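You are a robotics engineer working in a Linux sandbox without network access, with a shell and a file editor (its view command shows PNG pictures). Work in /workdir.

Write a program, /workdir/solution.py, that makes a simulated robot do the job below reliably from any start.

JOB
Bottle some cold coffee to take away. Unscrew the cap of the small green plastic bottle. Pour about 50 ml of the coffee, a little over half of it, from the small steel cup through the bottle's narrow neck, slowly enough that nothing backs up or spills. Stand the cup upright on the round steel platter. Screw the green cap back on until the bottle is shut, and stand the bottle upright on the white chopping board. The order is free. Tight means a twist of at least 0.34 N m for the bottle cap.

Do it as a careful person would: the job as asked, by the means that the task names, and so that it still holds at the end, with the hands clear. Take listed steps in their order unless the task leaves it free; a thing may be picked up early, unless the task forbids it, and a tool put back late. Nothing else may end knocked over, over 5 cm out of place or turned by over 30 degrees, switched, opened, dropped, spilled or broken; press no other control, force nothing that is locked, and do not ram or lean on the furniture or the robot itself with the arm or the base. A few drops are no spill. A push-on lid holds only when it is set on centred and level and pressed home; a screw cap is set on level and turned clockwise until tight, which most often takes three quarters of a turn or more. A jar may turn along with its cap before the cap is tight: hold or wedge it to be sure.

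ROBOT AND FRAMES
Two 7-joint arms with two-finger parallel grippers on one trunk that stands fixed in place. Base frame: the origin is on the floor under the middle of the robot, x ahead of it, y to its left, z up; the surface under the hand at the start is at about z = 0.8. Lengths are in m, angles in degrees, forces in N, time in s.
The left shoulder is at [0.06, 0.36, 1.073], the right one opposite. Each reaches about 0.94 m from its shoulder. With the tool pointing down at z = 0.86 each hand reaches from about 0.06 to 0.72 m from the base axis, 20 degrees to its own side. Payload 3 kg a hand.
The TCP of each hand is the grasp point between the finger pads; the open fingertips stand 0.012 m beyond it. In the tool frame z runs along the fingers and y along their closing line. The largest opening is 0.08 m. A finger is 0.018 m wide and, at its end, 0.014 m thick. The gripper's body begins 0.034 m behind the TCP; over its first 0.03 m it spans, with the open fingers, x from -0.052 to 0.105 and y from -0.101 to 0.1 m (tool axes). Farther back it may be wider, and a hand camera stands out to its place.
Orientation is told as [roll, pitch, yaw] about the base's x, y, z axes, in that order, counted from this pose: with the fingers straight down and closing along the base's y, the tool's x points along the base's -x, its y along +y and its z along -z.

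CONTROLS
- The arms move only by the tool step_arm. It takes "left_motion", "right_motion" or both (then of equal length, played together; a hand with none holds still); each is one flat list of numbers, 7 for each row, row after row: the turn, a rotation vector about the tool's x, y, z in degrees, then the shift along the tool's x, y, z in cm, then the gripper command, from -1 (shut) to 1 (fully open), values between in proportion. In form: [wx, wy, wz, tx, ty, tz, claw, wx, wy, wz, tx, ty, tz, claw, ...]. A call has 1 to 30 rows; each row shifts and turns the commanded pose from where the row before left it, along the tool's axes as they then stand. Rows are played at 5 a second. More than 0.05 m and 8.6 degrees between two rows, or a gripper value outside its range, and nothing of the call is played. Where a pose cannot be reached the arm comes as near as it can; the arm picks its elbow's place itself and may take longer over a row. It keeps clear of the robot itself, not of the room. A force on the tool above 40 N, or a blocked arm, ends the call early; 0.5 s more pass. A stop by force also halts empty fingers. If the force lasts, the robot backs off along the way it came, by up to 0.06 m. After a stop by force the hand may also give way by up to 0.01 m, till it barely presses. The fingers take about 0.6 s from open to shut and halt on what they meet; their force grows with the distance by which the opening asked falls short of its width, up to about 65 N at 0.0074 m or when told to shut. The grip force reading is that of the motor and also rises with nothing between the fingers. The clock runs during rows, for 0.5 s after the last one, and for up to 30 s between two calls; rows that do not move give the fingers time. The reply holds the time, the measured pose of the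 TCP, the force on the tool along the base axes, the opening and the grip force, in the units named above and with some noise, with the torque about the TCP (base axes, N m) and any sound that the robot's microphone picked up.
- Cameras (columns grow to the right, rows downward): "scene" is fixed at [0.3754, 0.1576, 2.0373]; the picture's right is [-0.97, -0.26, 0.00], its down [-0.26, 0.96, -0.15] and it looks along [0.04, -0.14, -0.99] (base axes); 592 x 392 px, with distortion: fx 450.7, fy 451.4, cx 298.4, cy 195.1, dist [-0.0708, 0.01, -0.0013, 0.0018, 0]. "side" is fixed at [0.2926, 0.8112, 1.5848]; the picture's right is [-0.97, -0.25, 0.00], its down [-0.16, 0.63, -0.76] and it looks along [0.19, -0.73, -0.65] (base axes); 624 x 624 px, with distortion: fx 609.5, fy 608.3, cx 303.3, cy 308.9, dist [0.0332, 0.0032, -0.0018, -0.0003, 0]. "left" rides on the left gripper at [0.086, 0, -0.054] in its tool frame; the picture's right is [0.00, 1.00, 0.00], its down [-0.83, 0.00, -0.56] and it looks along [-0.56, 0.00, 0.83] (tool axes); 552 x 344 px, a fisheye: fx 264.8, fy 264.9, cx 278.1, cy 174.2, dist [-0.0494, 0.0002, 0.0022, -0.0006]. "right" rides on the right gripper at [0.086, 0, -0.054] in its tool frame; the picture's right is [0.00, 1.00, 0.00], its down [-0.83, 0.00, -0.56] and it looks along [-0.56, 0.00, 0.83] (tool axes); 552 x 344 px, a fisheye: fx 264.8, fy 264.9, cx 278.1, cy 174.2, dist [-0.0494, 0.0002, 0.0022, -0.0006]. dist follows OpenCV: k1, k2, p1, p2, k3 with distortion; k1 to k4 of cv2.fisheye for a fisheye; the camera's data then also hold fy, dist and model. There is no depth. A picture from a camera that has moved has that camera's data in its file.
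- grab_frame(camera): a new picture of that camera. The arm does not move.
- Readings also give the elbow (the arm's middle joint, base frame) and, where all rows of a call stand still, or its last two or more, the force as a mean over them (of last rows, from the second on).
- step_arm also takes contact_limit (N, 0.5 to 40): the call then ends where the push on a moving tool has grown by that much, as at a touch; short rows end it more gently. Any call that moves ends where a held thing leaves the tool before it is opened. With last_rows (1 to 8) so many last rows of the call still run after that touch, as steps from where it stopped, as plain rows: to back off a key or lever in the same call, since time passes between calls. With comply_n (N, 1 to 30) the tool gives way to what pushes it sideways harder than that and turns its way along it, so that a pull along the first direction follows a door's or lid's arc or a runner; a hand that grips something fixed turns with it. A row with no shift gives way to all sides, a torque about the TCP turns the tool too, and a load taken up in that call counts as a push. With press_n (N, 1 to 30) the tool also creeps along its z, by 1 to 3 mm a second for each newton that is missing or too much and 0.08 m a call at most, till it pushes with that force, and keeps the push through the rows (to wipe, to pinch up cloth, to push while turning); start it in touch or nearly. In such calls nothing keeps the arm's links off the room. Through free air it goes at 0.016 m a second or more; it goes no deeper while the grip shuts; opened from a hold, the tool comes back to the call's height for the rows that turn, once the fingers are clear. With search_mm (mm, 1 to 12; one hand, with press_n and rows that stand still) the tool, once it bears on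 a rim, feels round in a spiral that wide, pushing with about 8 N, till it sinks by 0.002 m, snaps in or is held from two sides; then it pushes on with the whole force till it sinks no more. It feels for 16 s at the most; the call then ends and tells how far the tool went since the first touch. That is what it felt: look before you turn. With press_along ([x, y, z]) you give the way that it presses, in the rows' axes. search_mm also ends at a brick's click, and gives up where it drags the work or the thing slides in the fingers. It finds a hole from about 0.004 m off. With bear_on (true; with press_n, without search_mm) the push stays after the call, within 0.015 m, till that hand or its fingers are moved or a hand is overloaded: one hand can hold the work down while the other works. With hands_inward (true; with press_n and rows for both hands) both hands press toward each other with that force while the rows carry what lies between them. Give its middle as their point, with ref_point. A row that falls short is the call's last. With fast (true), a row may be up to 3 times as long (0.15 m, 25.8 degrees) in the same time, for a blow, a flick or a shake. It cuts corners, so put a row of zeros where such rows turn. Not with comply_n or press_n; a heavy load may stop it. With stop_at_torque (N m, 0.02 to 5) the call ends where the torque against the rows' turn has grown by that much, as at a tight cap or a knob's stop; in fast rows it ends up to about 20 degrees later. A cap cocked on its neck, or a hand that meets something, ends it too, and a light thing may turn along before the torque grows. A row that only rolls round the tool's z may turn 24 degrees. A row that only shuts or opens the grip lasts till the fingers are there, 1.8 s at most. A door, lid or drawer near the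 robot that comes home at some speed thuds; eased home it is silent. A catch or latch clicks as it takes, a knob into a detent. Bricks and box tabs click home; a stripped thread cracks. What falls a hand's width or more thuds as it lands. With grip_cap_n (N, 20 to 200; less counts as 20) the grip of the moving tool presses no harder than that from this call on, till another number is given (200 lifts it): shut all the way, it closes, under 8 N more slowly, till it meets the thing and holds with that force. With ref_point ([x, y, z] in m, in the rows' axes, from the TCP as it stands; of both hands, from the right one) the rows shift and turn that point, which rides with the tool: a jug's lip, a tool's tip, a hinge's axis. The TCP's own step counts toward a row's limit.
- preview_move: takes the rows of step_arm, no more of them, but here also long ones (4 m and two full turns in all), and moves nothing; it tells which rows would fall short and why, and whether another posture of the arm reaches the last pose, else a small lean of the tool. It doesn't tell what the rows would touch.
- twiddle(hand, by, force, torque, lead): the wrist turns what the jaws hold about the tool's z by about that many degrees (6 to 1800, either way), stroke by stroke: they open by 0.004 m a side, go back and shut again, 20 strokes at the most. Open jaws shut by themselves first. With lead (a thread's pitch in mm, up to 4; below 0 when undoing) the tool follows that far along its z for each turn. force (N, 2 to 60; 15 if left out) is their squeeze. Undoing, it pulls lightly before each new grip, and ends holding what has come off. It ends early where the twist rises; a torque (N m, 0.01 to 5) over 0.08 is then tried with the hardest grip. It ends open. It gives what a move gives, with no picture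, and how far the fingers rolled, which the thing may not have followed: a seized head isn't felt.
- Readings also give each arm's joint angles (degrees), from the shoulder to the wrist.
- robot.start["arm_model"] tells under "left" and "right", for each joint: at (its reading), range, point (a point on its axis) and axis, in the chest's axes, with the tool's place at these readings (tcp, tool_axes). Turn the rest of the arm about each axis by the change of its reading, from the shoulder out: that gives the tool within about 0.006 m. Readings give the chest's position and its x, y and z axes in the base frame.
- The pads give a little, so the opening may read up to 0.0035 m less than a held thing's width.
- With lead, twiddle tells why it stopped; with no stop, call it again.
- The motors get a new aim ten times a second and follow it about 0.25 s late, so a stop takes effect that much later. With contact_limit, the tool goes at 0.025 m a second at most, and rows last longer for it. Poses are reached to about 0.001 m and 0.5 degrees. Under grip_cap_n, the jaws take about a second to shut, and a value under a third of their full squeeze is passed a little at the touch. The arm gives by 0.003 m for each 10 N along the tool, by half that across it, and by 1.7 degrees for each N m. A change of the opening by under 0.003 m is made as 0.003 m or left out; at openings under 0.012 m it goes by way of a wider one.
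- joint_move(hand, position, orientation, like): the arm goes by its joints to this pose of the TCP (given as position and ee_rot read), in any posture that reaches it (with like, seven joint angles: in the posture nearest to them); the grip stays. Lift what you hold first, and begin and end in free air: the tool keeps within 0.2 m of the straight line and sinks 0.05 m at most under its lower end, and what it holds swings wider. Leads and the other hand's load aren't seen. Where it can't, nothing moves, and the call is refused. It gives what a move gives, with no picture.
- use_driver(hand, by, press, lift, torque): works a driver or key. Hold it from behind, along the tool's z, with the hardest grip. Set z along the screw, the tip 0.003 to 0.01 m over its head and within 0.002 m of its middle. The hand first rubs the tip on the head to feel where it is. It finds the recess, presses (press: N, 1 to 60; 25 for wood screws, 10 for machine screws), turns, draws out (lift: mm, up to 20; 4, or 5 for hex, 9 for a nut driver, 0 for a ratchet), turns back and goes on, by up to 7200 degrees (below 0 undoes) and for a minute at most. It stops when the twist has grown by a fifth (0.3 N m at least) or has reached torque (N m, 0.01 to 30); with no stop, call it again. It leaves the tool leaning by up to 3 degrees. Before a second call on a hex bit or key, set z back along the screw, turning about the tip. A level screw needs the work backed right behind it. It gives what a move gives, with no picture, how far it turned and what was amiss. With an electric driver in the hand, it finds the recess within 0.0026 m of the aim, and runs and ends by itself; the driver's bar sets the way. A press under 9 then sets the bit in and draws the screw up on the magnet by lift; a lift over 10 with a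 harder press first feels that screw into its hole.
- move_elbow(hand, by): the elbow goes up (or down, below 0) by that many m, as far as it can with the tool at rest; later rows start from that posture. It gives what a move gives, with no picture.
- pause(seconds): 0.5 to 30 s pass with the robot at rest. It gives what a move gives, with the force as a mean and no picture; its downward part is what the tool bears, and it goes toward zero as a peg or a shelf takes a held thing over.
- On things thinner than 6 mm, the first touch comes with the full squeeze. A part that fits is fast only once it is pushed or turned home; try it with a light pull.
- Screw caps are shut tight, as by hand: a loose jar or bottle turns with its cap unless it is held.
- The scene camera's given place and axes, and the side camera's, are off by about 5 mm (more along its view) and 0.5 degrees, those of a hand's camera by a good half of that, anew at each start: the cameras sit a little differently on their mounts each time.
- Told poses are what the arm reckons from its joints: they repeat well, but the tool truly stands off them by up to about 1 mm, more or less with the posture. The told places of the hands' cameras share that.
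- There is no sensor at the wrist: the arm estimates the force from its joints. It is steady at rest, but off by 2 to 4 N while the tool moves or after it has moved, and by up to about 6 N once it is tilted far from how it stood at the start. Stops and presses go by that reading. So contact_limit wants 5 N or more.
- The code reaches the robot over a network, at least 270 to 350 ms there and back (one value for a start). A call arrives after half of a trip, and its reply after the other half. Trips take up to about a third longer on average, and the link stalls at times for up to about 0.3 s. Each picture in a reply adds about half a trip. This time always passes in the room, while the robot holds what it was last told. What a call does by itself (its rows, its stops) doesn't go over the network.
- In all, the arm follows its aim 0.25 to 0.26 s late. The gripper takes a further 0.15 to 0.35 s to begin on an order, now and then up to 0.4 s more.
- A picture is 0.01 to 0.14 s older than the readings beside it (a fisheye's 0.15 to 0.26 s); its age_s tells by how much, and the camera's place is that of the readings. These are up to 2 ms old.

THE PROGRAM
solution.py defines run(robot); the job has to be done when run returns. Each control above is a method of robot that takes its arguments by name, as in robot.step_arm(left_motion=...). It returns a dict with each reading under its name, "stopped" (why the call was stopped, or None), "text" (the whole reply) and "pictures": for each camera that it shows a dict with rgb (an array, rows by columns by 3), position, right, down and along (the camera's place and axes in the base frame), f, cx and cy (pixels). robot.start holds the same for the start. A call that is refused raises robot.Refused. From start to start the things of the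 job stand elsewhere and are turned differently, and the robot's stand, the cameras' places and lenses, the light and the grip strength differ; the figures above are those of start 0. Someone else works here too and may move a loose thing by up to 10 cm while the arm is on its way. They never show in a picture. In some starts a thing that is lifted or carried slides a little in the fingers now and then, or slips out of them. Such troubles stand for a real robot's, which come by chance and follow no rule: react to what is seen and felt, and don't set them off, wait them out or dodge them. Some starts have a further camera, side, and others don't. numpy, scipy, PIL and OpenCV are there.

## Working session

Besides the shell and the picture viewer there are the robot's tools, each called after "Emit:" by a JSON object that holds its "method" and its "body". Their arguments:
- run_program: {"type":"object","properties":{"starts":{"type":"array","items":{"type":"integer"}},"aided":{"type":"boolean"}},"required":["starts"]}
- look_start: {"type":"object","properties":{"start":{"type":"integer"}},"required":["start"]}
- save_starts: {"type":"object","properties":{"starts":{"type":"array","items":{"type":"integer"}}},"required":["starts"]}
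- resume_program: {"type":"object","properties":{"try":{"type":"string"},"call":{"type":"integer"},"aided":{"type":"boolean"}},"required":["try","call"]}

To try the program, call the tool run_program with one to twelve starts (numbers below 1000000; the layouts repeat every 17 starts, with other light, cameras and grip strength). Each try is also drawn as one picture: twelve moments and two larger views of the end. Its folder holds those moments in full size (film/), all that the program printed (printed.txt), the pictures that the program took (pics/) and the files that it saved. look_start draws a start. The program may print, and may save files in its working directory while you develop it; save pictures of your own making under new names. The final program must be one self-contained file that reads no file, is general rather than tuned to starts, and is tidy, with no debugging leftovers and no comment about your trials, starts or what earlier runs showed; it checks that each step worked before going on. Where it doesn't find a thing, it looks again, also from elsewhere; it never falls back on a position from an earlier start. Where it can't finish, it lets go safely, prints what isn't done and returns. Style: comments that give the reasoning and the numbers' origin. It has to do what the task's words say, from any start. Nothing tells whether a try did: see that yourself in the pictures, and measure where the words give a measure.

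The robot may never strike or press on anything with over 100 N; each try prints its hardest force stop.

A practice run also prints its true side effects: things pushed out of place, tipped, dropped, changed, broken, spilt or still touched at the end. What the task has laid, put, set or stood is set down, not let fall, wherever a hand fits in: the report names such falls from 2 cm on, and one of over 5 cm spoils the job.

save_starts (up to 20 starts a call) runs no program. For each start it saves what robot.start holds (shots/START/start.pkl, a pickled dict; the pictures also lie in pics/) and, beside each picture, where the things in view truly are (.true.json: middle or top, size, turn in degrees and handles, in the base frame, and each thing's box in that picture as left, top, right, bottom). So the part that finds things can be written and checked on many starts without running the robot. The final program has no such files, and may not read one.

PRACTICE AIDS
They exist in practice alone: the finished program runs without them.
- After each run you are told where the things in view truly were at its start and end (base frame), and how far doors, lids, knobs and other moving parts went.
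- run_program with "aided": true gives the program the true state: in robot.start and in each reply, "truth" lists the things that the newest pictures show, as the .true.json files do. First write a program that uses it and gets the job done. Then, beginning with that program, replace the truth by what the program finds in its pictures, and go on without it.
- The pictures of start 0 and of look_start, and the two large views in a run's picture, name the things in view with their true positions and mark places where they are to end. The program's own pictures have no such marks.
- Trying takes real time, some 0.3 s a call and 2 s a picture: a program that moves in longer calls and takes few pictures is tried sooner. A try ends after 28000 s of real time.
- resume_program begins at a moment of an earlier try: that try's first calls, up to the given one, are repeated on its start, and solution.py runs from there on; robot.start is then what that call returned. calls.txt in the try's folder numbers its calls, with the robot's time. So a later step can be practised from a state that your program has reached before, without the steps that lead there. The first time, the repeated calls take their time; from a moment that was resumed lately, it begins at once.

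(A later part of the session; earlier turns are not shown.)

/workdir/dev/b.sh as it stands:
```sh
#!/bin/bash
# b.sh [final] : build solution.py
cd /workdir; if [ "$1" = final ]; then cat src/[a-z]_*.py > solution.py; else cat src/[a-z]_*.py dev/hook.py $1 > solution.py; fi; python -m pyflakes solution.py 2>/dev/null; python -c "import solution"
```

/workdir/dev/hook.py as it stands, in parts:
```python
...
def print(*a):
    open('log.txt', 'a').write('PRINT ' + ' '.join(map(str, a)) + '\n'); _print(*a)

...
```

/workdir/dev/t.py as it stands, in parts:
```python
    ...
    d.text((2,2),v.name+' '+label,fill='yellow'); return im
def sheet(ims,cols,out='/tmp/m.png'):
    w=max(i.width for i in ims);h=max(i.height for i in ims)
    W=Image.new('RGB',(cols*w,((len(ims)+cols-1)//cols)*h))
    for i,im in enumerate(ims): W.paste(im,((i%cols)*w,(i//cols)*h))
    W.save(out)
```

```bash
cd /workdir && dev/b.sh && cat dev/l.sh && cat dev/sub.py
```

```text
#!/bin/bash
# l.sh run [from to]: condensed log
sed -n "${2:-1},${3:-\$}p" /workdir/runs/$1/log.txt | sed -e 's/step_arm //; s/, /,/g; s/\b0\./\./g; s/  */ /g; s/\[ /[/g' | sed "s|stopped in row \([0-9]*\) ([a-z ]*): the force on the tool changed[^[]*|TOUCH\1 |" | cut -c1-${W:-200}
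def sub(p,pairs):
    s=open(p).read()
    for a,b in pairs:
        if isinstance(a,tuple): a=s[s.index(a[0]):s.index(a[1],s.index(a[0])) if a[1] else None]
        assert s.count(a)==1,(s.count(a),a[:60]); s=s.replace(a,b)
    open(p,'w').write(s)
```

Emit:
{"method": "run_program", "body": {"starts": [43,47,54,55,56,57,58,59,62,66], "aided": true}}

```text
start 43: the program ran to its end; ended at 276 s after 148 calls; force stops 0; side effects: none; picture: runs/036_start43/film.png
truly, at the start (base frame, m): lime juice bottle middle [0.461, 0.045, 0.871], turned 44.0 degrees; steel cup middle [0.564, 0.173, 0.838], turned -123.0 degrees; platter top [0.51, 0.42, 0.804], turned 180.0 degrees; white chopping board top [0.519, -0.44, 0.814], turned -7.0 degrees; salt pot cap middle [0.503, -0.271, 0.965], turned -7.0 degrees; bottle cap middle [0.461, 0.045, 0.938], turned 44.0 degrees; salt pot middle [0.503, -0.271, 0.887], turned -7.0 degrees; slice of bread middle [0.767, -0.337, 1.004]; slice of bread middle [0.769, -0.336, 0.991]; slice of bread middle [0.769, -0.337, 0.979]; left press dial middle [0.66, -0.3, 0.864], turned to 0.0 degrees (shut 0.0, open 240.0); slice of bread middle [0.769, -0.337, 0.966]; drip tray middle [0.678, -0.404, 0.915], turned 180.0 degrees; left press lid middle [0.867, -0.284, 1.051], turned to 17.5 degrees (shut 0.0, open 42.0)
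truly, at the end (base frame, m): lime juice bottle middle [0.516, -0.448, 0.885], turned -97.0 degrees; steel cup middle [0.512, 0.419, 0.842], turned -95.0 degrees; platter top [0.51, 0.42, 0.804], turned 180.0 degrees; bottle cap middle [0.516, -0.448, 0.952], turned 7.0 degrees; salt pot cap middle [0.503, -0.271, 0.965], turned -7.0 degrees; drip tray middle [0.678, -0.404, 0.915], turned 180.0 degrees; salt pot middle [0.503, -0.271, 0.887], turned -7.0 degrees; chopping board middle [0.524, -0.402, 0.807], turned -7.0 degrees; right press dial middle [0.66, -0.565, 0.864], turned to 0.0 degrees (shut 0.0, open 240.0); slice of bread middle [0.767, -0.337, 1.004]; left press dial middle [0.66, -0.3, 0.864], turned to 0.0 degrees (shut 0.0, open 240.0); slice of bread middle [0.769, -0.336, 0.991]; slice of bread middle [0.769, -0.337, 0.979]; slice of bread middle [0.769, -0.337, 0.966]; right press lid middle [0.87, -0.528, 1.058], turned to 20.5 degrees (shut 0.0, open 42.0); left press lid middle [0.867, -0.284, 1.051], turned to 17.5 degrees (shut 0.0, open 42.0)
truly, parts that move: left press dial turns from 0 (shut) to 240 (open) degrees: 0 at the start, 0 to 0 on the way, 0 at the end; left press lid turns from 0 (shut) to 42 (open) degrees: 17.5 at the start, 17.5 to 17.5 on the way, 17.5 at the end; right counter drawer slides from 0 (shut) to 380 (open) mm: 0 at the start, 0 to 0 on the way, 0 at the end; right press dial turns from 0 (shut) to 240 (open) degrees: 0 at the start, 0 to 0 on the way, 0 at the end; left counter drawer slides from 0 (shut) to 380 (open) mm: 0 at the start, 0 to 0 on the way, 0 at the end; right press lid turns from 0 (shut) to 42 (open) degrees: 20.5 at the start, 20.5 to 20.5 on the way, 20.5 at the end
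Poured about 50 ml.
Done.

start 47: the program ran to its end; ended at 298 s after 167 calls; force stops 0; side effects: none; picture: runs/036_start47/film.png
truly, at the start (base frame, m): lime juice bottle middle [0.414, 0.27, 0.871], turned 9.0 degrees; steel cup middle [0.509, 0.328, 0.838], turned 96.0 degrees; platter top [0.44, 0.701, 0.804], turned -85.0 degrees; white chopping board top [0.442, -0.319, 0.814], turned -174.0 degrees; bottle cap middle [0.414, 0.27, 0.938], turned 9.0 degrees; slice of bread middle [0.717, -0.187, 1.004]; slice of bread middle [0.661, 0.121, 0.81]; slice of bread middle [0.719, -0.186, 0.991]; left press dial middle [0.611, -0.15, 0.864], turned to 0.0 degrees (shut 0.0, open 240.0); slice of bread middle [0.719, -0.187, 0.979]; slice of bread middle [0.719, -0.187, 0.966]; left press lid middle [0.817, -0.134, 1.051], turned to 17.5 degrees (shut 0.0, open 42.0); slice of bread middle [0.661, 0.237, 0.81]
truly, at the end (base frame, m): lime juice bottle middle [0.443, -0.31, 0.885], turned -108.0 degrees; steel cup middle [0.444, 0.7, 0.842], turned 142.0 degrees; platter top [0.44, 0.701, 0.804], turned -85.0 degrees; white chopping board top [0.442, -0.319, 0.814], turned -174.0 degrees; bottle cap middle [0.443, -0.31, 0.952], turned 5.0 degrees; salt pot cap middle [0.495, -0.481, 0.965], turned -174.0 degrees; drip tray middle [0.628, -0.254, 0.915], turned 180.0 degrees; salt pot middle [0.495, -0.481, 0.887], turned -174.0 degrees; chopping board middle [0.446, -0.357, 0.807], turned -174.0 degrees; right press dial middle [0.61, -0.415, 0.864], turned to 0.0 degrees (shut 0.0, open 240.0); left press dial middle [0.611, -0.15, 0.864], turned to 0.0 degrees (shut 0.0, open 240.0); slice of bread middle [0.717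, -0.187, 1.004]; slice of bread middle [0.719, -0.186, 0.991]; slice of bread middle [0.719, -0.187, 0.979]; slice of bread middle [0.719, -0.187, 0.966]; right press lid middle [0.82, -0.378, 1.058], turned to 20.5 degrees (shut 0.0, open 42.0)
truly, parts that move: left press dial turns from 0 (shut) to 240 (open) degrees: 0 at the start, 0 to 0 on the way, 0 at the end; left press lid turns from 0 (shut) to 42 (open) degrees: 17.5 at the start, 17.5 to 17.5 on the way, 17.5 at the end; right press dial turns from 0 (shut) to 240 (open) degrees: 0 at the start, 0 to 0 on the way, 0 at the end; right press lid turns from 0 (shut) to 42 (open) degrees: 20.5 at the start, 20.5 to 20.5 on the way, 20.5 at the end; right counter drawer slides from 0 (shut) to 380 (open) mm: 0 at the start, 0 to 0 on the way, 0 at the end; left counter drawer slides from 0 (shut) to 380 (open) mm: 0 at the start, 0 to 0 on the way, 0 at the end
Poured about 50 ml.
Trying to stand the bottle on the board: the right arm stopped: stopped in row 5 (right hand): the held thing left the tool; the commanded pose is now the measured one
Done.

start 54: the program ran to its end; ended at 263 s after 146 calls; force stops 0; side effects: none; picture: runs/036_start54/film.png
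truly, at the start (base frame, m): lime juice bottle middle [0.436, -0.1, 0.871], turned 58.0 degrees; steel cup middle [0.419, 0.153, 0.838], turned -167.0 degrees; platter top [0.4, 0.416, 0.804], turned -97.0 degrees; white chopping board top [0.413, -0.55, 0.814], turned 180.0 degrees; lid middle [0.9, 0.3, 1.067], turned -85.0 degrees; slice of bread middle [0.667, -0.387, 1.004]; slice of bread middle [0.669, -0.386, 0.991]; bottle cap middle [0.436, -0.1, 0.938], turned 58.0 degrees; slice of bread middle [0.669, -0.387, 0.979]; tomato ketchup bottle flip lid middle [0.9, 0.05, 1.0], turned to -0.0 degrees (shut 0.0, open 150.0); slice of bread middle [0.669, -0.387, 0.966]; left press lid middle [0.767, -0.334, 1.051], turned to 17.5 degrees (shut 0.0, open 42.0); lid middle [0.9, 0.17, 0.921], turned -100.0 degrees; drip tray middle [0.578, -0.454, 0.915], turned 180.0 degrees; left press dial middle [0.56, -0.35, 0.864], turned to 0.0 degrees (shut 0.0, open 240.0); slice of cheese middle [0.65, 0.225, 0.811]
truly, at the end (base frame, m): lime juice bottle middle [0.412, -0.543, 0.885], turned -65.0 degrees; steel cup middle [0.404, 0.412, 0.842], turned -137.0 degrees; platter top [0.4, 0.416, 0.804], turned -97.0 degrees; white chopping board top [0.413, -0.55, 0.814], turned 180.0 degrees; bottle cap middle [0.412, -0.543, 0.952], turned 32.0 degrees; salt pot cap middle [0.449, -0.716, 0.965], turned 180.0 degrees; drip tray middle [0.578, -0.454, 0.915], turned 180.0 degrees; salt pot middle [0.449, -0.716, 0.887], turned 180.0 degrees; right press dial middle [0.56, -0.615, 0.864], turned to 0.0 degrees (shut 0.0, open 240.0); chopping board middle [0.413, -0.588, 0.807], turned 180.0 degrees; slice of bread middle [0.667, -0.387, 1.004]; slice of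 bread middle [0.669, -0.386, 0.991]; slice of bread middle [0.669, -0.387, 0.979]; left press dial middle [0.56, -0.35, 0.864], turned to 0.0 degrees (shut 0.0, open 240.0); slice of bread middle [0.669, -0.387, 0.966]; right press lid middle [0.77, -0.578, 1.058], turned to 20.5 degrees (shut 0.0, open 42.0)
truly, parts that move: tomato ketchup bottle flip lid turns from 0 (shut) to 150 (open) degrees: -0 at the start, -0 to -0 on the way, -0 at the end; left press lid turns from 0 (shut) to 42 (open) degrees: 17.5 at the start, 17.5 to 17.5 on the way, 17.5 at the end; left press dial turns from 0 (shut) to 240 (open) degrees: 0 at the start, 0 to 0 on the way, 0 at the end; right press lid turns from 0 (shut) to 42 (open) degrees: 20.5 at the start, 20.5 to 20.5 on the way, 20.5 at the end; right press dial turns from 0 (shut) to 240 (open) degrees: 0 at the start, 0 to 0 on the way, 0 at the end; right counter drawer slides from 0 (shut) to 380 (open) mm: 0 at the start, 0 to 0 on the way, 0 at the end; left counter drawer slides from 0 (shut) to 380 (open) mm: 0 at the start, 0 to 0 on the way, 0 at the end
Poured about 52 ml.
Done.

start 55: the program ran to its end; ended at 275 s after 153 calls; force stops 0; side effects: none; picture: runs/036_start55/film.png
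truly, at the start (base frame, m): lime juice bottle middle [0.312, 0.01, 0.871], turned -164.0 degrees; steel cup middle [0.347, 0.272, 0.838], turned 12.0 degrees; platter top [0.32, 0.624, 0.804], turned -87.0 degrees; white chopping board top [0.363, -0.45, 0.814], turned 180.0 degrees; left press lid middle [0.717, -0.234, 1.051], turned to 17.5 degrees (shut 0.0, open 42.0); slice of bread middle [0.617, -0.287, 1.004]; slice of bread middle [0.619, -0.286, 0.991]; slice of bread middle [0.619, -0.287, 0.979]; slice of bread middle [0.619, -0.287, 0.966]; left press dial middle [0.511, -0.25, 0.864], turned to 0.0 degrees (shut 0.0, open 240.0); bottle cap middle [0.312, 0.01, 0.938], turned -164.0 degrees; drip tray middle [0.528, -0.354, 0.915], turned 180.0 degrees; sandwich press plug middle [0.932, -0.01, 1.16], turned -90.0 degrees; slice of bread middle [0.561, 0.022, 0.81]; right press lid middle [0.72, -0.478, 1.058], turned to 20.5 degrees (shut 0.0, open 42.0); slice of bread middle [0.676, 0.021, 0.81]
truly, at the end (base frame, m): lime juice bottle middle [0.365, -0.443, 0.885], turned 45.0 degrees; steel cup middle [0.321, 0.625, 0.842], turned 88.0 degrees; platter top [0.32, 0.624, 0.804], turned -87.0 degrees; white chopping board top [0.363, -0.45, 0.814], turned 180.0 degrees; bottle cap middle [0.365, -0.443, 0.952], turned 145.0 degrees; salt pot cap middle [0.399, -0.616, 0.965], turned 180.0 degrees; drip tray middle [0.528, -0.354, 0.915], turned 180.0 degrees; salt pot middle [0.399, -0.616, 0.887], turned 180.0 degrees; right press dial middle [0.51, -0.515, 0.864], turned to 0.0 degrees (shut 0.0, open 240.0); chopping board middle [0.363, -0.488, 0.807], turned 180.0 degrees; slice of bread middle [0.617, -0.287, 1.004]; slice of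 bread middle [0.619, -0.286, 0.991]; slice of bread middle [0.619, -0.287, 0.979]; left press dial middle [0.511, -0.25, 0.864], turned to 0.0 degrees (shut 0.0, open 240.0); slice of bread middle [0.619, -0.287, 0.966]; right press lid middle [0.72, -0.478, 1.058], turned to 20.5 degrees (shut 0.0, open 42.0)
truly, parts that move: left press lid turns from 0 (shut) to 42 (open) degrees: 17.5 at the start, 17.5 to 17.5 on the way, 17.5 at the end; left press dial turns from 0 (shut) to 240 (open) degrees: 0 at the start, 0 to 0 on the way, 0 at the end; right press lid turns from 0 (shut) to 42 (open) degrees: 20.5 at the start, 20.5 to 20.5 on the way, 20.5 at the end; right press dial turns from 0 (shut) to 240 (open) degrees: 0 at the start, 0 to 0 on the way, 0 at the end; right counter drawer slides from 0 (shut) to 380 (open) mm: 0 at the start, 0 to 0 on the way, 0 at the end; left counter drawer slides from 0 (shut) to 380 (open) mm: 0 at the start, 0 to 0 on the way, 0 at the end
Poured about 50 ml.
Done.

start 56: the program ran to its end; ended at 280 s after 152 calls; force stops 0; side effects: none; picture: runs/036_start56/film.png
truly, at the start (base frame, m): lime juice bottle middle [0.337, 0.117, 0.871], turned -150.0 degrees; steel cup middle [0.441, 0.238, 0.838], turned -38.0 degrees; platter top [0.356, 0.5, 0.804], turned -89.0 degrees; white chopping board top [0.363, -0.45, 0.814], turned -180.0 degrees; bottle cap middle [0.337, 0.117, 0.938], turned -150.0 degrees; left press lid middle [0.717, -0.233, 1.051], turned to 17.5 degrees (shut 0.0, open 42.0); slice of bread middle [0.617, -0.286, 1.004]; slice of bread middle [0.619, -0.286, 0.991]; slice of bread middle [0.619, -0.287, 0.979]; slice of bread middle [0.619, -0.286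, 0.966]; left press dial middle [0.511, -0.25, 0.864], turned to 0.0 degrees (shut 0.0, open 240.0); slice of bread middle [0.561, 0.022, 0.81]; drip tray middle [0.528, -0.354, 0.915], turned -180.0 degrees; slice of bread middle [0.561, 0.137, 0.81]; bread tray middle [0.62, 0.08, 0.807], turned -180.0 degrees; slice of bread middle [0.676, 0.022, 0.81]
truly, at the end (base frame, m): lime juice bottle middle [0.361, -0.442, 0.885], turned 63.0 degrees; steel cup middle [0.355, 0.504, 0.842], turned 1.0 degrees; platter top [0.356, 0.5, 0.804], turned -89.0 degrees; white chopping board top [0.363, -0.45, 0.814], turned -180.0 degrees; bottle cap middle [0.361, -0.442, 0.952], turned 160.0 degrees; salt pot cap middle [0.399, -0.616, 0.965], turned -180.0 degrees; drip tray middle [0.528, -0.354, 0.915], turned -180.0 degrees; salt pot middle [0.399, -0.616, 0.887], turned -180.0 degrees; chopping board middle [0.363, -0.488, 0.807], turned -180.0 degrees; right press dial middle [0.511, -0.515, 0.864], turned to 0.0 degrees (shut 0.0, open 240.0); slice of bread middle [0.617, -0.286, 1.004]; slice of bread middle [0.619, -0.286, 0.991]; slice of bread middle [0.619, -0.287, 0.979]; left press dial middle [0.511, -0.25, 0.864], turned to 0.0 degrees (shut 0.0, open 240.0); slice of bread middle [0.619, -0.286, 0.966]; right press lid middle [0.72, -0.477, 1.058], turned to 20.5 degrees (shut 0.0, open 42.0)
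truly, parts that move: left press lid turns from 0 (shut) to 42 (open) degrees: 17.5 at the start, 17.5 to 17.5 on the way, 17.5 at the end; left press dial turns from 0 (shut) to 240 (open) degrees: 0 at the start, 0 to 0 on the way, 0 at the end; right press lid turns from 0 (shut) to 42 (open) degrees: 20.5 at the start, 20.5 to 20.5 on the way, 20.5 at the end; right press dial turns from 0 (shut) to 240 (open) degrees: 0 at the start, 0 to 0 on the way, 0 at the end; right counter drawer slides from 0 (shut) to 380 (open) mm: 0 at the start, 0 to 0 on the way, 0 at the end; left counter drawer slides from 0 (shut) to 380 (open) mm: 0 at the start, 0 to 0 on the way, 0 at the end
Poured about 50 ml.
Done.

start 57: the program ran to its end; ended at 294 s after 154 calls; force stops 0; side effects: none; picture: runs/036_start57/film.png
truly, at the start (base frame, m): lime juice bottle middle [0.463, 0.167, 0.871], turned 64.0 degrees; steel cup middle [0.541, 0.286, 0.838], turned -56.0 degrees; platter top [0.476, 0.634, 0.804], turned -77.0 degrees; white chopping board top [0.524, -0.262, 0.814], turned 6.0 degrees; salt pot cap middle [0.472, -0.1, 0.965], turned 6.0 degrees; slice of bread middle [0.767, -0.236, 1.004]; slice of bread middle [0.769, -0.236, 0.991]; left press lid middle [0.867, -0.183, 1.051], turned to 17.5 degrees (shut 0.0, open 42.0); slice of bread middle [0.769, -0.237, 0.979]; slice of bread middle [0.769, -0.236, 0.966]; salt pot middle [0.472, -0.1, 0.887], turned 6.0 degrees; left press dial middle [0.661, -0.2, 0.864], turned to 0.0 degrees (shut 0.0, open 240.0); bottle cap middle [0.463, 0.167, 0.938], turned 64.0 degrees; drip tray middle [0.678, -0.304, 0.915], turned -180.0 degrees; slice of tomato middle [0.695, 0.54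, 0.808], turned -180.0 degrees; slice of bread middle [0.711, 0.072, 0.81]
truly, at the end (base frame, m): lime juice bottle middle [0.525, -0.271, 0.885], turned -83.0 degrees; steel cup middle [0.481, 0.632, 0.842], turned -11.0 degrees; platter top [0.476, 0.634, 0.804], turned -76.0 degrees; white chopping board top [0.524, -0.262, 0.814], turned 6.0 degrees; bottle cap middle [0.525, -0.271, 0.952], turned 8.0 degrees; salt pot cap middle [0.472, -0.1, 0.965], turned 6.0 degrees; drip tray middle [0.678, -0.304, 0.915], turned -180.0 degrees; left press dial middle [0.661, -0.2, 0.864], turned to 0.0 degrees (shut 0.0, open 240.0); slice of bread middle [0.767, -0.236, 1.004]; salt pot middle [0.472, -0.1, 0.887], turned 6.0 degrees; chopping board middle [0.52, -0.224, 0.807], turned 6.0 degrees; slice of bread middle [0.769, -0.236, 0.991]; slice of bread middle [0.769, -0.237, 0.979]; slice of bread middle [0.769, -0.236, 0.966]; right press dial middle [0.661, -0.465, 0.864], turned to 0.0 degrees (shut 0.0, open 240.0); left press lid middle [0.867, -0.183, 1.051], turned to 17.5 degrees (shut 0.0, open 42.0)
truly, parts that move: left press lid turns from 0 (shut) to 42 (open) degrees: 17.5 at the start, 17.5 to 17.5 on the way, 17.5 at the end; left press dial turns from 0 (shut) to 240 (open) degrees: 0 at the start, 0 to 0 on the way, 0 at the end; right press dial turns from 0 (shut) to 240 (open) degrees: 0 at the start, 0 to 0 on the way, 0 at the end; right counter drawer slides from 0 (shut) to 380 (open) mm: 0 at the start, 0 to 0 on the way, 0 at the end; left counter drawer slides from 0 (shut) to 380 (open) mm: 0 at the start, 0 to 0 on the way, 0 at the end
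Poured about 50 ml.
Done.

start 58: the program ran to its end; ended at 274 s after 152 calls; force stops 0; side effects: none; picture: runs/036_start58/film.png
truly, at the start (base frame, m): lime juice bottle middle [0.532, 0.073, 0.871], turned -180.0 degrees; steel cup middle [0.473, 0.251, 0.838], turned 43.0 degrees; platter top [0.438, 0.442, 0.804], turned 94.0 degrees; white chopping board top [0.463, -0.45, 0.814], turned 180.0 degrees; bottle cap middle [0.532, 0.073, 0.938], turned -180.0 degrees; slice of bread middle [0.717, -0.287, 1.004]; slice of bread middle [0.719, -0.286, 0.991]; slice of bread middle [0.719, -0.287, 0.979]; slice of bread middle [0.719, -0.287, 0.966]; left press dial middle [0.611, -0.25, 0.864], turned to 0.0 degrees (shut 0.0, open 240.0); left press lid middle [0.817, -0.234, 1.051], turned to 17.5 degrees (shut 0.0, open 42.0); drip tray middle [0.628, -0.354, 0.915], turned 180.0 degrees; slice of bread middle [0.661, 0.021, 0.81]
truly, at the end (base frame, m): lime juice bottle middle [0.46, -0.442, 0.885], turned 38.0 degrees; steel cup middle [0.441, 0.44, 0.842], turned 74.0 degrees; platter top [0.438, 0.442, 0.804], turned 94.0 degrees; white chopping board top [0.463, -0.45, 0.814], turned 180.0 degrees; bottle cap middle [0.46, -0.442, 0.952], turned 142.0 degrees; salt pot cap middle [0.499, -0.616, 0.965], turned 180.0 degrees; drip tray middle [0.628, -0.354, 0.915], turned 180.0 degrees; salt pot middle [0.499, -0.616, 0.887], turned 180.0 degrees; chopping board middle [0.463, -0.488, 0.807], turned 180.0 degrees; right press dial middle [0.61, -0.515, 0.864], turned to 0.0 degrees (shut 0.0, open 240.0); slice of bread middle [0.717, -0.287, 1.004]; slice of bread middle [0.719, -0.286, 0.991]; left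 press dial middle [0.611, -0.25, 0.864], turned to 0.0 degrees (shut 0.0, open 240.0); slice of bread middle [0.719, -0.287, 0.979]; slice of bread middle [0.719, -0.287, 0.966]; right press lid middle [0.82, -0.478, 1.058], turned to 20.5 degrees (shut 0.0, open 42.0)
truly, parts that move: left press dial turns from 0 (shut) to 240 (open) degrees: 0 at the start, 0 to 0 on the way, 0 at the end; left press lid turns from 0 (shut) to 42 (open) degrees: 17.5 at the start, 17.5 to 17.5 on the way, 17.5 at the end; right press dial turns from 0 (shut) to 240 (open) degrees: 0 at the start, 0 to 0 on the way, 0 at the end; right press lid turns from 0 (shut) to 42 (open) degrees: 20.5 at the start, 20.5 to 20.5 on the way, 20.5 at the end; right counter drawer slides from 0 (shut) to 380 (open) mm: 0 at the start, 0 to 0 on the way, 0 at the end
Poured about 50 ml.
Done.

start 59: the program ran to its end; ended at 268 s after 146 calls; force stops 0; side effects: none; picture: runs/036_start59/film.png
truly, at the start (base frame, m): lime juice bottle middle [0.436, 0.049, 0.871], turned 140.0 degrees; steel cup middle [0.481, 0.284, 0.838], turned 87.0 degrees; platter top [0.51, 0.52, 0.804], turned 180.0 degrees; white chopping board top [0.513, -0.4, 0.814], turned 180.0 degrees; slice of bread middle [0.767, -0.237, 1.004]; bottle cap middle [0.436, 0.049, 0.938], turned 140.0 degrees; slice of bread middle [0.769, -0.236, 0.991]; slice of bread middle [0.769, -0.237, 0.979]; slice of bread middle [0.769, -0.237, 0.966]; left press lid middle [0.867, -0.184, 1.051], turned to 17.5 degrees (shut 0.0, open 42.0); drip tray middle [0.678, -0.304, 0.915], turned 180.0 degrees; left press dial middle [0.661, -0.2, 0.864], turned to 0.0 degrees (shut 0.0, open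 240.0); slice of bread middle [0.711, 0.187, 0.81]
truly, at the end (base frame, m): lime juice bottle middle [0.507, -0.395, 0.885], turned 3.0 degrees; steel cup middle [0.512, 0.519, 0.842], turned 117.0 degrees; platter top [0.51, 0.52, 0.804], turned 180.0 degrees; white chopping board top [0.513, -0.4, 0.814], turned 180.0 degrees; bottle cap middle [0.507, -0.395, 0.952], turned 102.0 degrees; salt pot cap middle [0.549, -0.566, 0.965], turned 180.0 degrees; drip tray middle [0.678, -0.304, 0.915], turned 180.0 degrees; salt pot middle [0.549, -0.566, 0.887], turned 180.0 degrees; chopping board middle [0.513, -0.438, 0.807], turned 180.0 degrees; right press dial middle [0.66, -0.465, 0.864], turned to 0.0 degrees (shut 0.0, open 240.0); slice of bread middle [0.767, -0.237, 1.004]; slice of bread middle [0.769, -0.236, 0.991]; left press dial middle [0.661, -0.2, 0.864], turned to 0.0 degrees (shut 0.0, open 240.0); slice of bread middle [0.769, -0.237, 0.979]; slice of bread middle [0.769, -0.237, 0.966]; right press lid middle [0.87, -0.428, 1.058], turned to 20.5 degrees (shut 0.0, open 42.0)
truly, parts that move: left press lid turns from 0 (shut) to 42 (open) degrees: 17.5 at the start, 17.5 to 17.5 on the way, 17.5 at the end; left press dial turns from 0 (shut) to 240 (open) degrees: 0 at the start, 0 to 0 on the way, 0 at the end; right press dial turns from 0 (shut) to 240 (open) degrees: 0 at the start, 0 to 0 on the way, 0 at the end; right press lid turns from 0 (shut) to 42 (open) degrees: 20.5 at the start, 20.5 to 20.5 on the way, 20.5 at the end; right counter drawer slides from 0 (shut) to 380 (open) mm: 0 at the start, 0 to 0 on the way, 0 at the end; left counter drawer slides from 0 (shut) to 380 (open) mm: 0 at the start, 0 to 0 on the way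, 0 at the end
Poured about 50 ml.
Done.

start 62: the program ran to its end; ended at 277 s after 153 calls; force stops 0; side effects: none; picture: runs/036_start62/film.png
truly, at the start (base frame, m): lime juice bottle middle [0.409, 0.142, 0.871], turned 91.0 degrees; steel cup middle [0.433, 0.362, 0.838], turned 156.0 degrees; platter top [0.458, 0.63, 0.804], turned -94.0 degrees; white chopping board top [0.463, -0.35, 0.814], turned 180.0 degrees; slice of bread middle [0.717, -0.187, 1.004]; left press lid middle [0.817, -0.134, 1.051], turned to 17.5 degrees (shut 0.0, open 42.0); slice of bread middle [0.719, -0.186, 0.991]; slice of bread middle [0.719, -0.187, 0.979]; slice of bread middle [0.719, -0.187, 0.966]; bottle cap middle [0.409, 0.142, 0.938], turned 91.0 degrees; left press dial middle [0.611, -0.15, 0.864], turned to 0.0 degrees (shut 0.0, open 240.0); drip tray middle [0.628, -0.254, 0.915], turned 180.0 degrees
truly, at the end (base frame, m): lime juice bottle middle [0.46, -0.343, 0.885], turned -62.0 degrees; steel cup middle [0.461, 0.629, 0.842], turned -169.0 degrees; platter top [0.458, 0.63, 0.804], turned -94.0 degrees; white chopping board top [0.463, -0.35, 0.814], turned 180.0 degrees; bottle cap middle [0.46, -0.343, 0.952], turned 34.0 degrees; salt pot cap middle [0.499, -0.516, 0.965], turned 180.0 degrees; drip tray middle [0.628, -0.254, 0.915], turned 180.0 degrees; salt pot middle [0.499, -0.516, 0.887], turned 180.0 degrees; chopping board middle [0.463, -0.388, 0.807], turned 180.0 degrees; right press dial middle [0.61, -0.415, 0.864], turned to 0.0 degrees (shut 0.0, open 240.0); slice of bread middle [0.717, -0.187, 1.004]; slice of bread middle [0.719, -0.186, 0.991]; left press dial middle [0.611, -0.15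, 0.864], turned to 0.0 degrees (shut 0.0, open 240.0); slice of bread middle [0.719, -0.187, 0.979]; slice of bread middle [0.719, -0.187, 0.966]; right press lid middle [0.82, -0.378, 1.058], turned to 20.5 degrees (shut 0.0, open 42.0)
truly, parts that move: left press lid turns from 0 (shut) to 42 (open) degrees: 17.5 at the start, 17.5 to 17.5 on the way, 17.5 at the end; left press dial turns from 0 (shut) to 240 (open) degrees: 0 at the start, 0 to 0 on the way, 0 at the end; right press dial turns from 0 (shut) to 240 (open) degrees: 0 at the start, 0 to 0 on the way, 0 at the end; right press lid turns from 0 (shut) to 42 (open) degrees: 20.5 at the start, 20.5 to 20.5 on the way, 20.5 at the end; right counter drawer slides from 0 (shut) to 380 (open) mm: 0 at the start, 0 to 0 on the way, 0 at the end; left counter drawer slides from 0 (shut) to 380 (open) mm: 0 at the start, 0 to 0 on the way, 0 at the end
Poured about 52 ml.
Done.

start 66: the program ran to its end; ended at 269 s after 146 calls; force stops 0; side effects: none; picture: runs/036_start66/film.png
truly, at the start (base frame, m): lime juice bottle middle [0.543, -0.031, 0.871], turned 75.0 degrees; steel cup middle [0.521, 0.251, 0.838], turned -46.0 degrees; platter top [0.455, 0.604, 0.804], turned 0.0 degrees; white chopping board top [0.445, -0.424, 0.814], turned -174.0 degrees; slice of bread middle [0.717, -0.287, 1.004]; bottle cap middle [0.543, -0.031, 0.938], turned 75.0 degrees; slice of bread middle [0.719, -0.286, 0.991]; slice of bread middle [0.719, -0.287, 0.979]; left press lid middle [0.817, -0.234, 1.051], turned to 17.5 degrees (shut 0.0, open 42.0); slice of bread middle [0.719, -0.287, 0.966]; drip tray middle [0.628, -0.354, 0.915], turned 180.0 degrees; left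 press dial middle [0.611, -0.25, 0.864], turned to 0.0 degrees (shut 0.0, open 240.0)
truly, at the end (base frame, m): lime juice bottle middle [0.44, -0.418, 0.885], turned -48.0 degrees; steel cup middle [0.457, 0.603, 0.842], turned -1.0 degrees; platter top [0.455, 0.604, 0.804], turned 0.0 degrees; white chopping board top [0.445, -0.424, 0.814], turned -174.0 degrees; bottle cap middle [0.44, -0.418, 0.952], turned 50.0 degrees; salt pot cap middle [0.497, -0.586, 0.965], turned -174.0 degrees; drip tray middle [0.628, -0.354, 0.915], turned 180.0 degrees; salt pot middle [0.497, -0.586, 0.887], turned -174.0 degrees; chopping board middle [0.449, -0.462, 0.807], turned -174.0 degrees; right press dial middle [0.61, -0.515, 0.864], turned to 0.0 degrees (shut 0.0, open 240.0); left press dial middle [0.611, -0.25, 0.864], turned to 0.0 degrees (shut 0.0, open 240.0); slice of bread middle [0.717, -0.287, 1.004]; slice of bread middle [0.719, -0.286, 0.991]; slice of bread middle [0.719, -0.287, 0.979]; slice of bread middle [0.719, -0.287, 0.966]; slice of bread middle [0.661, 0.021, 0.81]
truly, parts that move: left press lid turns from 0 (shut) to 42 (open) degrees: 17.5 at the start, 17.5 to 17.5 on the way, 17.5 at the end; left press dial turns from 0 (shut) to 240 (open) degrees: 0 at the start, 0 to 0 on the way, 0 at the end; right press dial turns from 0 (shut) to 240 (open) degrees: 0 at the start, 0 to 0 on the way, 0 at the end; right press lid turns from 0 (shut) to 42 (open) degrees: 20.5 at the start, 20.5 to 20.5 on the way, 20.5 at the end; right counter drawer slides from 0 (shut) to 380 (open) mm: 0 at the start, 0 to 0 on the way, 0 at the end; left counter drawer slides from 0 (shut) to 380 (open) mm: 0 at the start, 0 to 0 on the way, 0 at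 the end
Poured about 50 ml.
Done.
```

```bash
cd /workdir && grep -n "left the tool" runs/036_start47/log.txt | cut -c1-80; wc -l runs/036_start47/log.txt; W=230 dev/l.sh 036_start47 | tail -50
```

```text
144:143 step_arm right  t 259.3 stopped in row 5 (right hand): the held thing le
145:PRINT Trying to stand the bottle on the board: the right arm stopped: stoppe
168 runs/036_start47/log.txt
 find_green [.4598 .1122 .7999] true [.461,.113,.871] -17.0 0
120 left t 212.5 [.4562,.111,.8538] [-2.3,-.9,1.4] [.11,.03,-.21] .0799 .0 [39 26 16 145 -108 87 -11]
121 left {'grip_cap_n': 45} t 214.3 [.456,.1109,.8539] [-2.2,-.8,1.5] [.09,.02,-.23] .0651 40.5 [39 26 16 145 -108 87 -11]
122 right t 217.9 [.4583,.1121,1.012] [-.2,.7,-.7] [-.03,-.15,-.13] .0278 56.9 [-7 31 66 106 -32 64 0]
123 right t 219.1 [.4608,.1117,.9925] [-.2,.3,-.7] [-.03,-.1,.02] .0278 57.1 [-6 33 64 106 -34 62 -2]
 find_green [.4623 .1136 .8004] true [.461,.112,.871] -17.0 0
 fit_mouth [.462 .1134 .9433] true [.461,.112,.871] -17.0 0
126 right t 223.1 [.4604,.1128,.9935] [-1.5,.3,-.9] [-.05,-.15,-.08] .0278 56.7 [-14 51 80 105 -53 73 -112]
127 right t 224.3 [.4605,.1118,.9924] [-.9,1.0,.0] [-.3,-.09,-.16] .0278 56.3 [-14 51 80 104 -53 74 -113]
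 find_green [.462 .1131 .8011] true [.461,.112,.871] -17.0 0
 fit_mouth [.4619 .1134 .9443] true [.461,.112,.871] -17.0 0
 fit_held_cap None true [.46,.111,.987] -12.0 1
130 right t 228.1 [.4613,.1132,.9595] [-.2,.2,.6] [.02,-.15,.04] .0278 57.0 [-13 53 78 106 -56 71 -118]
131 right {'contact_limit': 6} t 230.3 TOUCH7 [.4617,.1129,.947] [-1.0,.3,1.5] [.11,-.14,-.13] .0278 57.0 [-13 54 77 106 -57 70 -118]
132 right t 231.6 [.4617,.113,.947] [-.3,.5,1.4] [-.02,-.18,-.14] .0448 .1 [-13 54 77 106 -57 70 -118]
133 right t 232.8 [.4622,.1134,.9455] [.0,.8,.4] [.01,-.19,-.23] .0448 .1 [-12 54 76 106 -57 70 -119]
134 right {'grip_cap_n': 60} t 234.6 [.4621,.1136,.9454] [.1,.6,.8] [-.02,-.17,-.23] .0278 58.7 [-12 54 76 106 -57 70 -119]
135 right {'stop_at_torque': .3} t 240.7 [.4623,.1134,.9434] [-1.4,.6,.9] [-.04,-.28,-.05] .0278 58.3 [3 32 52 109 -30 55 47]
136 right t 241.9 [.4623,.1133,.9434] [-.1,1.0,1.0] [-.05,-.08,-.06] .0448 .0 [3 31 52 109 -30 54 47]
137 right t 244.5 [.4624,.1136,.9437] [-.6,-.6,-1.7] [.05,-.19,-.07] .0448 .1 [-13 55 77 106 -58 70 -119]
138 right t 245.7 [.4622,.1134,.9433] [-1.3,-.4,-1.6] [.19,-.25,-.05] .0448 .1 [-12 55 76 106 -57 70 -118]
139 right {'grip_cap_n': 60} t 247.4 [.4622,.1135,.9434] [-1.3,-.7,-1.6] [.22,-.25,-.05] .0278 57.3 [-12 55 76 106 -57 70 -118]
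140 right {'stop_at_torque': .48} t 253.0 stopped in row 21 (right hand): the torque grew by the amount asked; the commanded pose is now the measured one [.462,.113,.9423] [.4,1.6,-.9] [-.16,.0,-.28] .0278 57.7 [-8 44 67 107 -46 6
141 left t 254.4 [.4562,.1106,.8539] [-1.3,-1.0,-.6] [.09,-.27,-.26] .0799 .1 [39 26 16 145 -109 87 -11]
142 left t 257.6 [.2474,.0438,.8773] [.2,1.2,-1.2] [.14,-.24,-.46] .0799 .1 [56 25 34 145 -77 100 -9]
143 right t 259.3 stopped in row 5 (right hand): the held thing left the tool; the commanded pose is now the measured one [.4618,.1135,.9725] [-1.0,-.4,-2.3] [.05,-.14,-.23] .0192 .0 [-9 41 70 106 -44 64 -46]
PRINT Trying to stand the bottle on the board: the right arm stopped: stopped in row 5 (right hand): the held thing left the tool; the commanded pose is now the measured one
144 right t 261.1 [.4618,.1135,.9726] [-.9,-.4,-2.4] [.06,-.12,-.22] .0797 .1 [-9 41 70 106 -44 64 -46]
145 right t 262.9 [.4613,.1138,1.1001] [-1.3,1.4,-2.7] [-.16,-.22,-.04] .0797 .0 [-13 35 79 97 -35 78 -51]
 find_green [.4616 .1146 .7996] true [.462,.114,.871] -18.0 0
148 right t 266.4 [.4613,.1136,1.1004] [-.3,-1.7,-.2] [.2,-.13,-.17] .0797 .1 [-15 46 88 96 -47 84 -115]
149 right t 268.2 [.4613,.1143,.9924] [-.3,.8,-1.5] [.02,-.05,-.06] .0797 .0 [-14 51 80 104 -53 74 -111]
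 find_green [.4618 .1142 .8009] true [.462,.114,.871] -18.0 0
 fit_mouth None true [.462,.114,.871] -18.0 0
152 right t 272.2 [.4614,.1141,.9924] [-.6,-.4,-.3] [.0,-.14,-.02] .0797 .0 [-6 34 65 106 -35 63 -1]
153 right t 273.5 [.4621,.1148,.9935] [-.7,-.4,-.3] [.16,-.26,-.14] .0797 .1 [-6 34 65 106 -35 63 -1]
 find_green [.4623 .1143 .8007] true [.462,.114,.871] -18.0 0
 fit_mouth None true [.462,.114,.871] -18.0 0
156 right t 277.4 [.4626,.1139,.9429] [-.6,.3,-1.2] [-.05,-.25,-.05] .0797 .1 [-3 37 60 108 -38 58 4]
157 right {'grip_cap_n': 60} t 280.0 [.4626,.1138,.9431] [-.6,.4,-1.3] [-.05,-.23,-.05] .0278 58.7 [-3 37 60 108 -38 58 4]
158 right t 281.8 [.4618,.1138,.9715] [-.5,-.6,-2.5] [.12,-.08,-.17] .0278 59.3 [-4 35 62 107 -35 60 2]
159 right t 286.1 [.4439,-.3113,.971] [-.9,1.8,-1.1] [-.33,.02,.04] .0278 58.6 [-116 34 121 153 -37 53 55]
160 right t 287.3 [.4437,-.3108,.9688] [-1.3,1.1,-1.2] [-.07,-.3,.04] .0278 59.0 [-116 34 121 153 -37 52 55]
161 right {'contact_limit': 6} t 289.6 TOUCH7 [.443,-.3113,.9574] [-1.0,.0,.1] [-.04,-.13,-.04] .0278 59.1 [-115 33 119 154 -38 50 55]
162 right t 290.8 [.4427,-.3111,.9581] [-1.0,.1,-1.5] [-.04,-.06,.03] .0278 58.9 [-115 33 119 154 -38 50 55]
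163 right t 292.2 [.4428,-.3111,.9582] [-.9,.2,-.6] [-.04,-.06,.03] .0397 .0 [-115 33 119 154 -38 50 55]
164 right t 293.7 [.4427,-.3111,.9581] [-.9,.1,-.5] [-.02,-.06,.02] .0799 .0 [-115 33 119 154 -38 50 55]
165 right t 295.5 [.4427,-.311,1.0601] [.2,.2,-1.5] [.0,-.01,-.11] .0799 .0 [-119 43 131 147 -33 68 55]
 find_green [.4442 -.3101 .8138] true [.443,-.31,.885] -108.0 0
PRINT Done.
```

View /workdir/runs/036_start47/film.png

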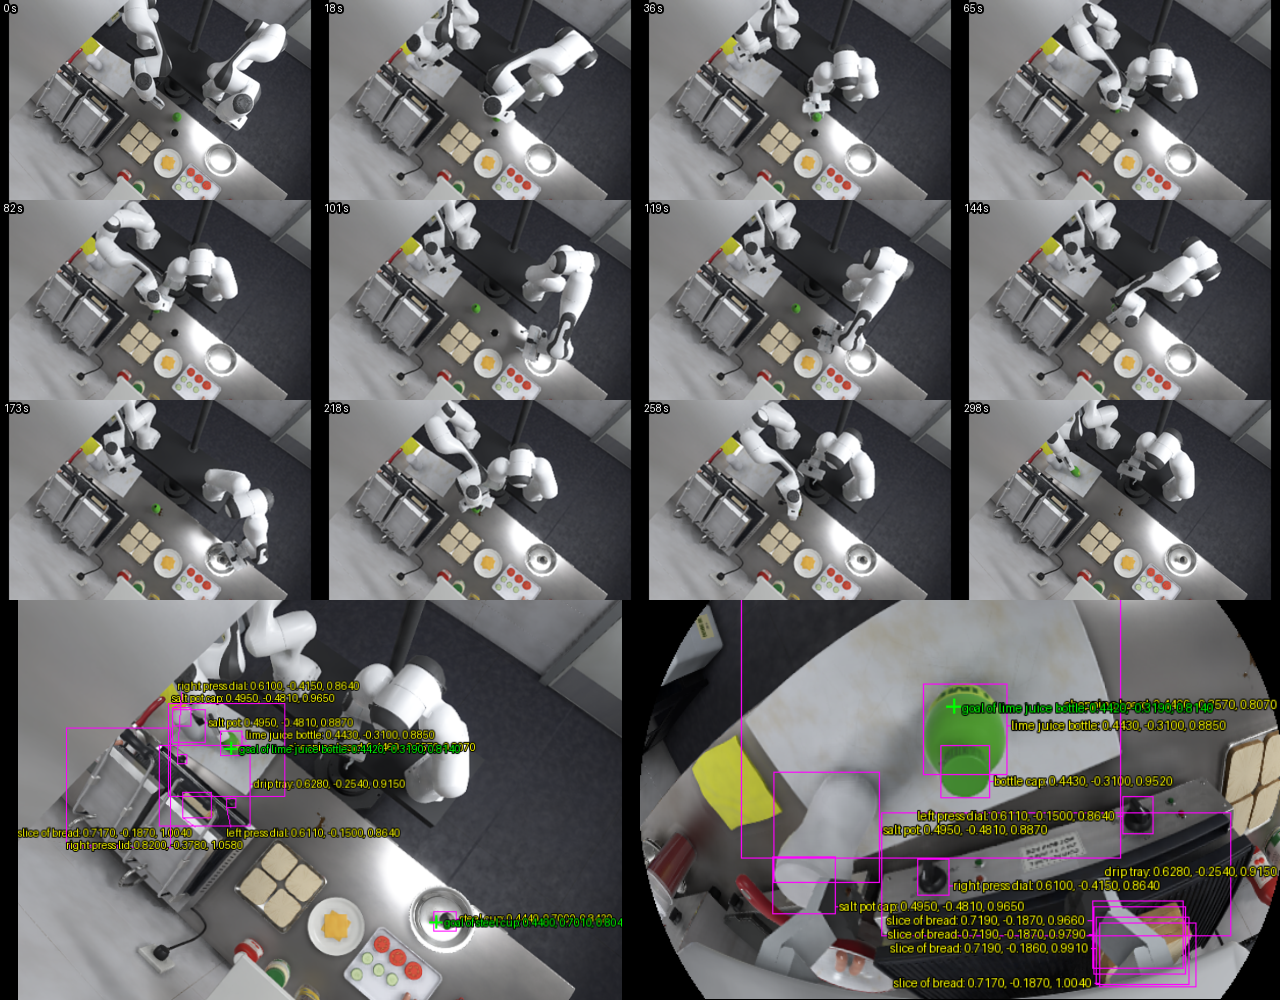

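```bash
cd /workdir && ls runs/036_start47/film/ && cat dev/t.py && python - <<'E'
import glob,cv2,numpy as np
ims=[]
for r in sorted(glob.glob('runs/036_*')):
    f=sorted(glob.glob(r+'/film/*.png'))
    f=[x for x in f if 'end' not in x]
    im=cv2.imread(f[-1]); print(r,f[-1],im.shape)
    im=cv2.resize(im,(592,392)); cv2.putText(im,r[-2:],(5,20),0,.7,(0,255,255),2); ims.append(im)
while len(ims)%3: ims.append(0*ims[0])
cv2.imwrite('/tmp/m.png',np.vstack([np.hstack(ims[i:i+3]) for i in range(0,len(ims),3)]))
E
```

```text
00_0s.png
01_18s.png
02_36s.png
03_65s.png
04_82s.png
05_101s.png
06_119s.png
07_144s.png
08_173s.png
09_218s.png
10_258s.png
11_298s.png
import sys,glob,os,pickle,time
sys.path.insert(0,'/workdir')
exec(''.join(open(f).read() for f in sorted(glob.glob('/workdir/src/[a-z]_*.py'))))
from PIL import Image,ImageDraw
np.set_printoptions(precision=4,suppress=True,linewidth=200)
def load(f,mounts=None,hand=None):
    d=pickle.load(open(f,'rb'))
    if 'pictures' in d: pic=d['pictures'][hand]; last=d
    else:
        pic,last=d['pic'],d['last']
        hand=min(('left','right'),key=lambda h:abs(np.linalg.norm(np.array(last[h+'_position'])-pic['position'])-0.1015))
    m=d.get('mount') if mounts is None else mounts[hand]
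    v=View(pic,np.array(last[hand+'_position']),Rotation.from_euler('xyz',last[hand+'_ee_rot'],degrees=True).as_matrix()@FINGERS_DOWN,last[hand+'_finger_gap'],CAMERA_PLACE if m is None else m)
    v.hand=hand; v.truth=d.get('truth'); v.name=os.path.basename(f)[:-4]; v.raw=pic['rgb']; v.last=last
    return v
def over(v,sets,box=None,k=3,label=''):
    box=box or (0,0,552,344)
    im=Image.fromarray(v.raw).crop(box).resize((int((box[2]-box[0])*k),int((box[3]-box[1])*k)),Image.BICUBIC); d=ImageDraw.Draw(im)
    for P,c in sets:
        for u in (v.project(np.asarray(P))+0.5-box[:2])*k: d.rectangle((u[0]-.5,u[1]-.5,u[0]+.5,u[1]+.5),fill=c)
    d.text((2,2),v.name+' '+label,fill='yellow'); return im
def sheet(ims,cols,out='/tmp/m.png'):
    w=max(i.width for i in ims);h=max(i.height for i in ims)
    W=Image.new('RGB',(cols*w,((len(ims)+cols-1)//cols)*h))
    for i,im in enumerate(ims): W.paste(im,((i%cols)*w,(i//cols)*h))
    W.save(out)
runs/036_start43 runs/036_start43/film/11_276s.png (400, 640, 3)
runs/036_start47 runs/036_start47/film/11_298s.png (400, 640, 3)
runs/036_start54 runs/036_start54/film/11_263s.png (400, 640, 3)
runs/036_start55 runs/036_start55/film/11_275s.png (400, 640, 3)
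runs/036_start56 runs/036_start56/film/11_280s.png (400, 640, 3)
runs/036_start57 runs/036_start57/film/11_294s.png (400, 640, 3)
runs/036_start58 runs/036_start58/film/11_274s.png (400, 640, 3)
runs/036_start59 runs/036_start59/film/11_268s.png (400, 640, 3)
runs/036_start62 runs/036_start62/film/11_277s.png (400, 640, 3)
runs/036_start66 runs/036_start66/film/11_269s.png (400, 640, 3)
```

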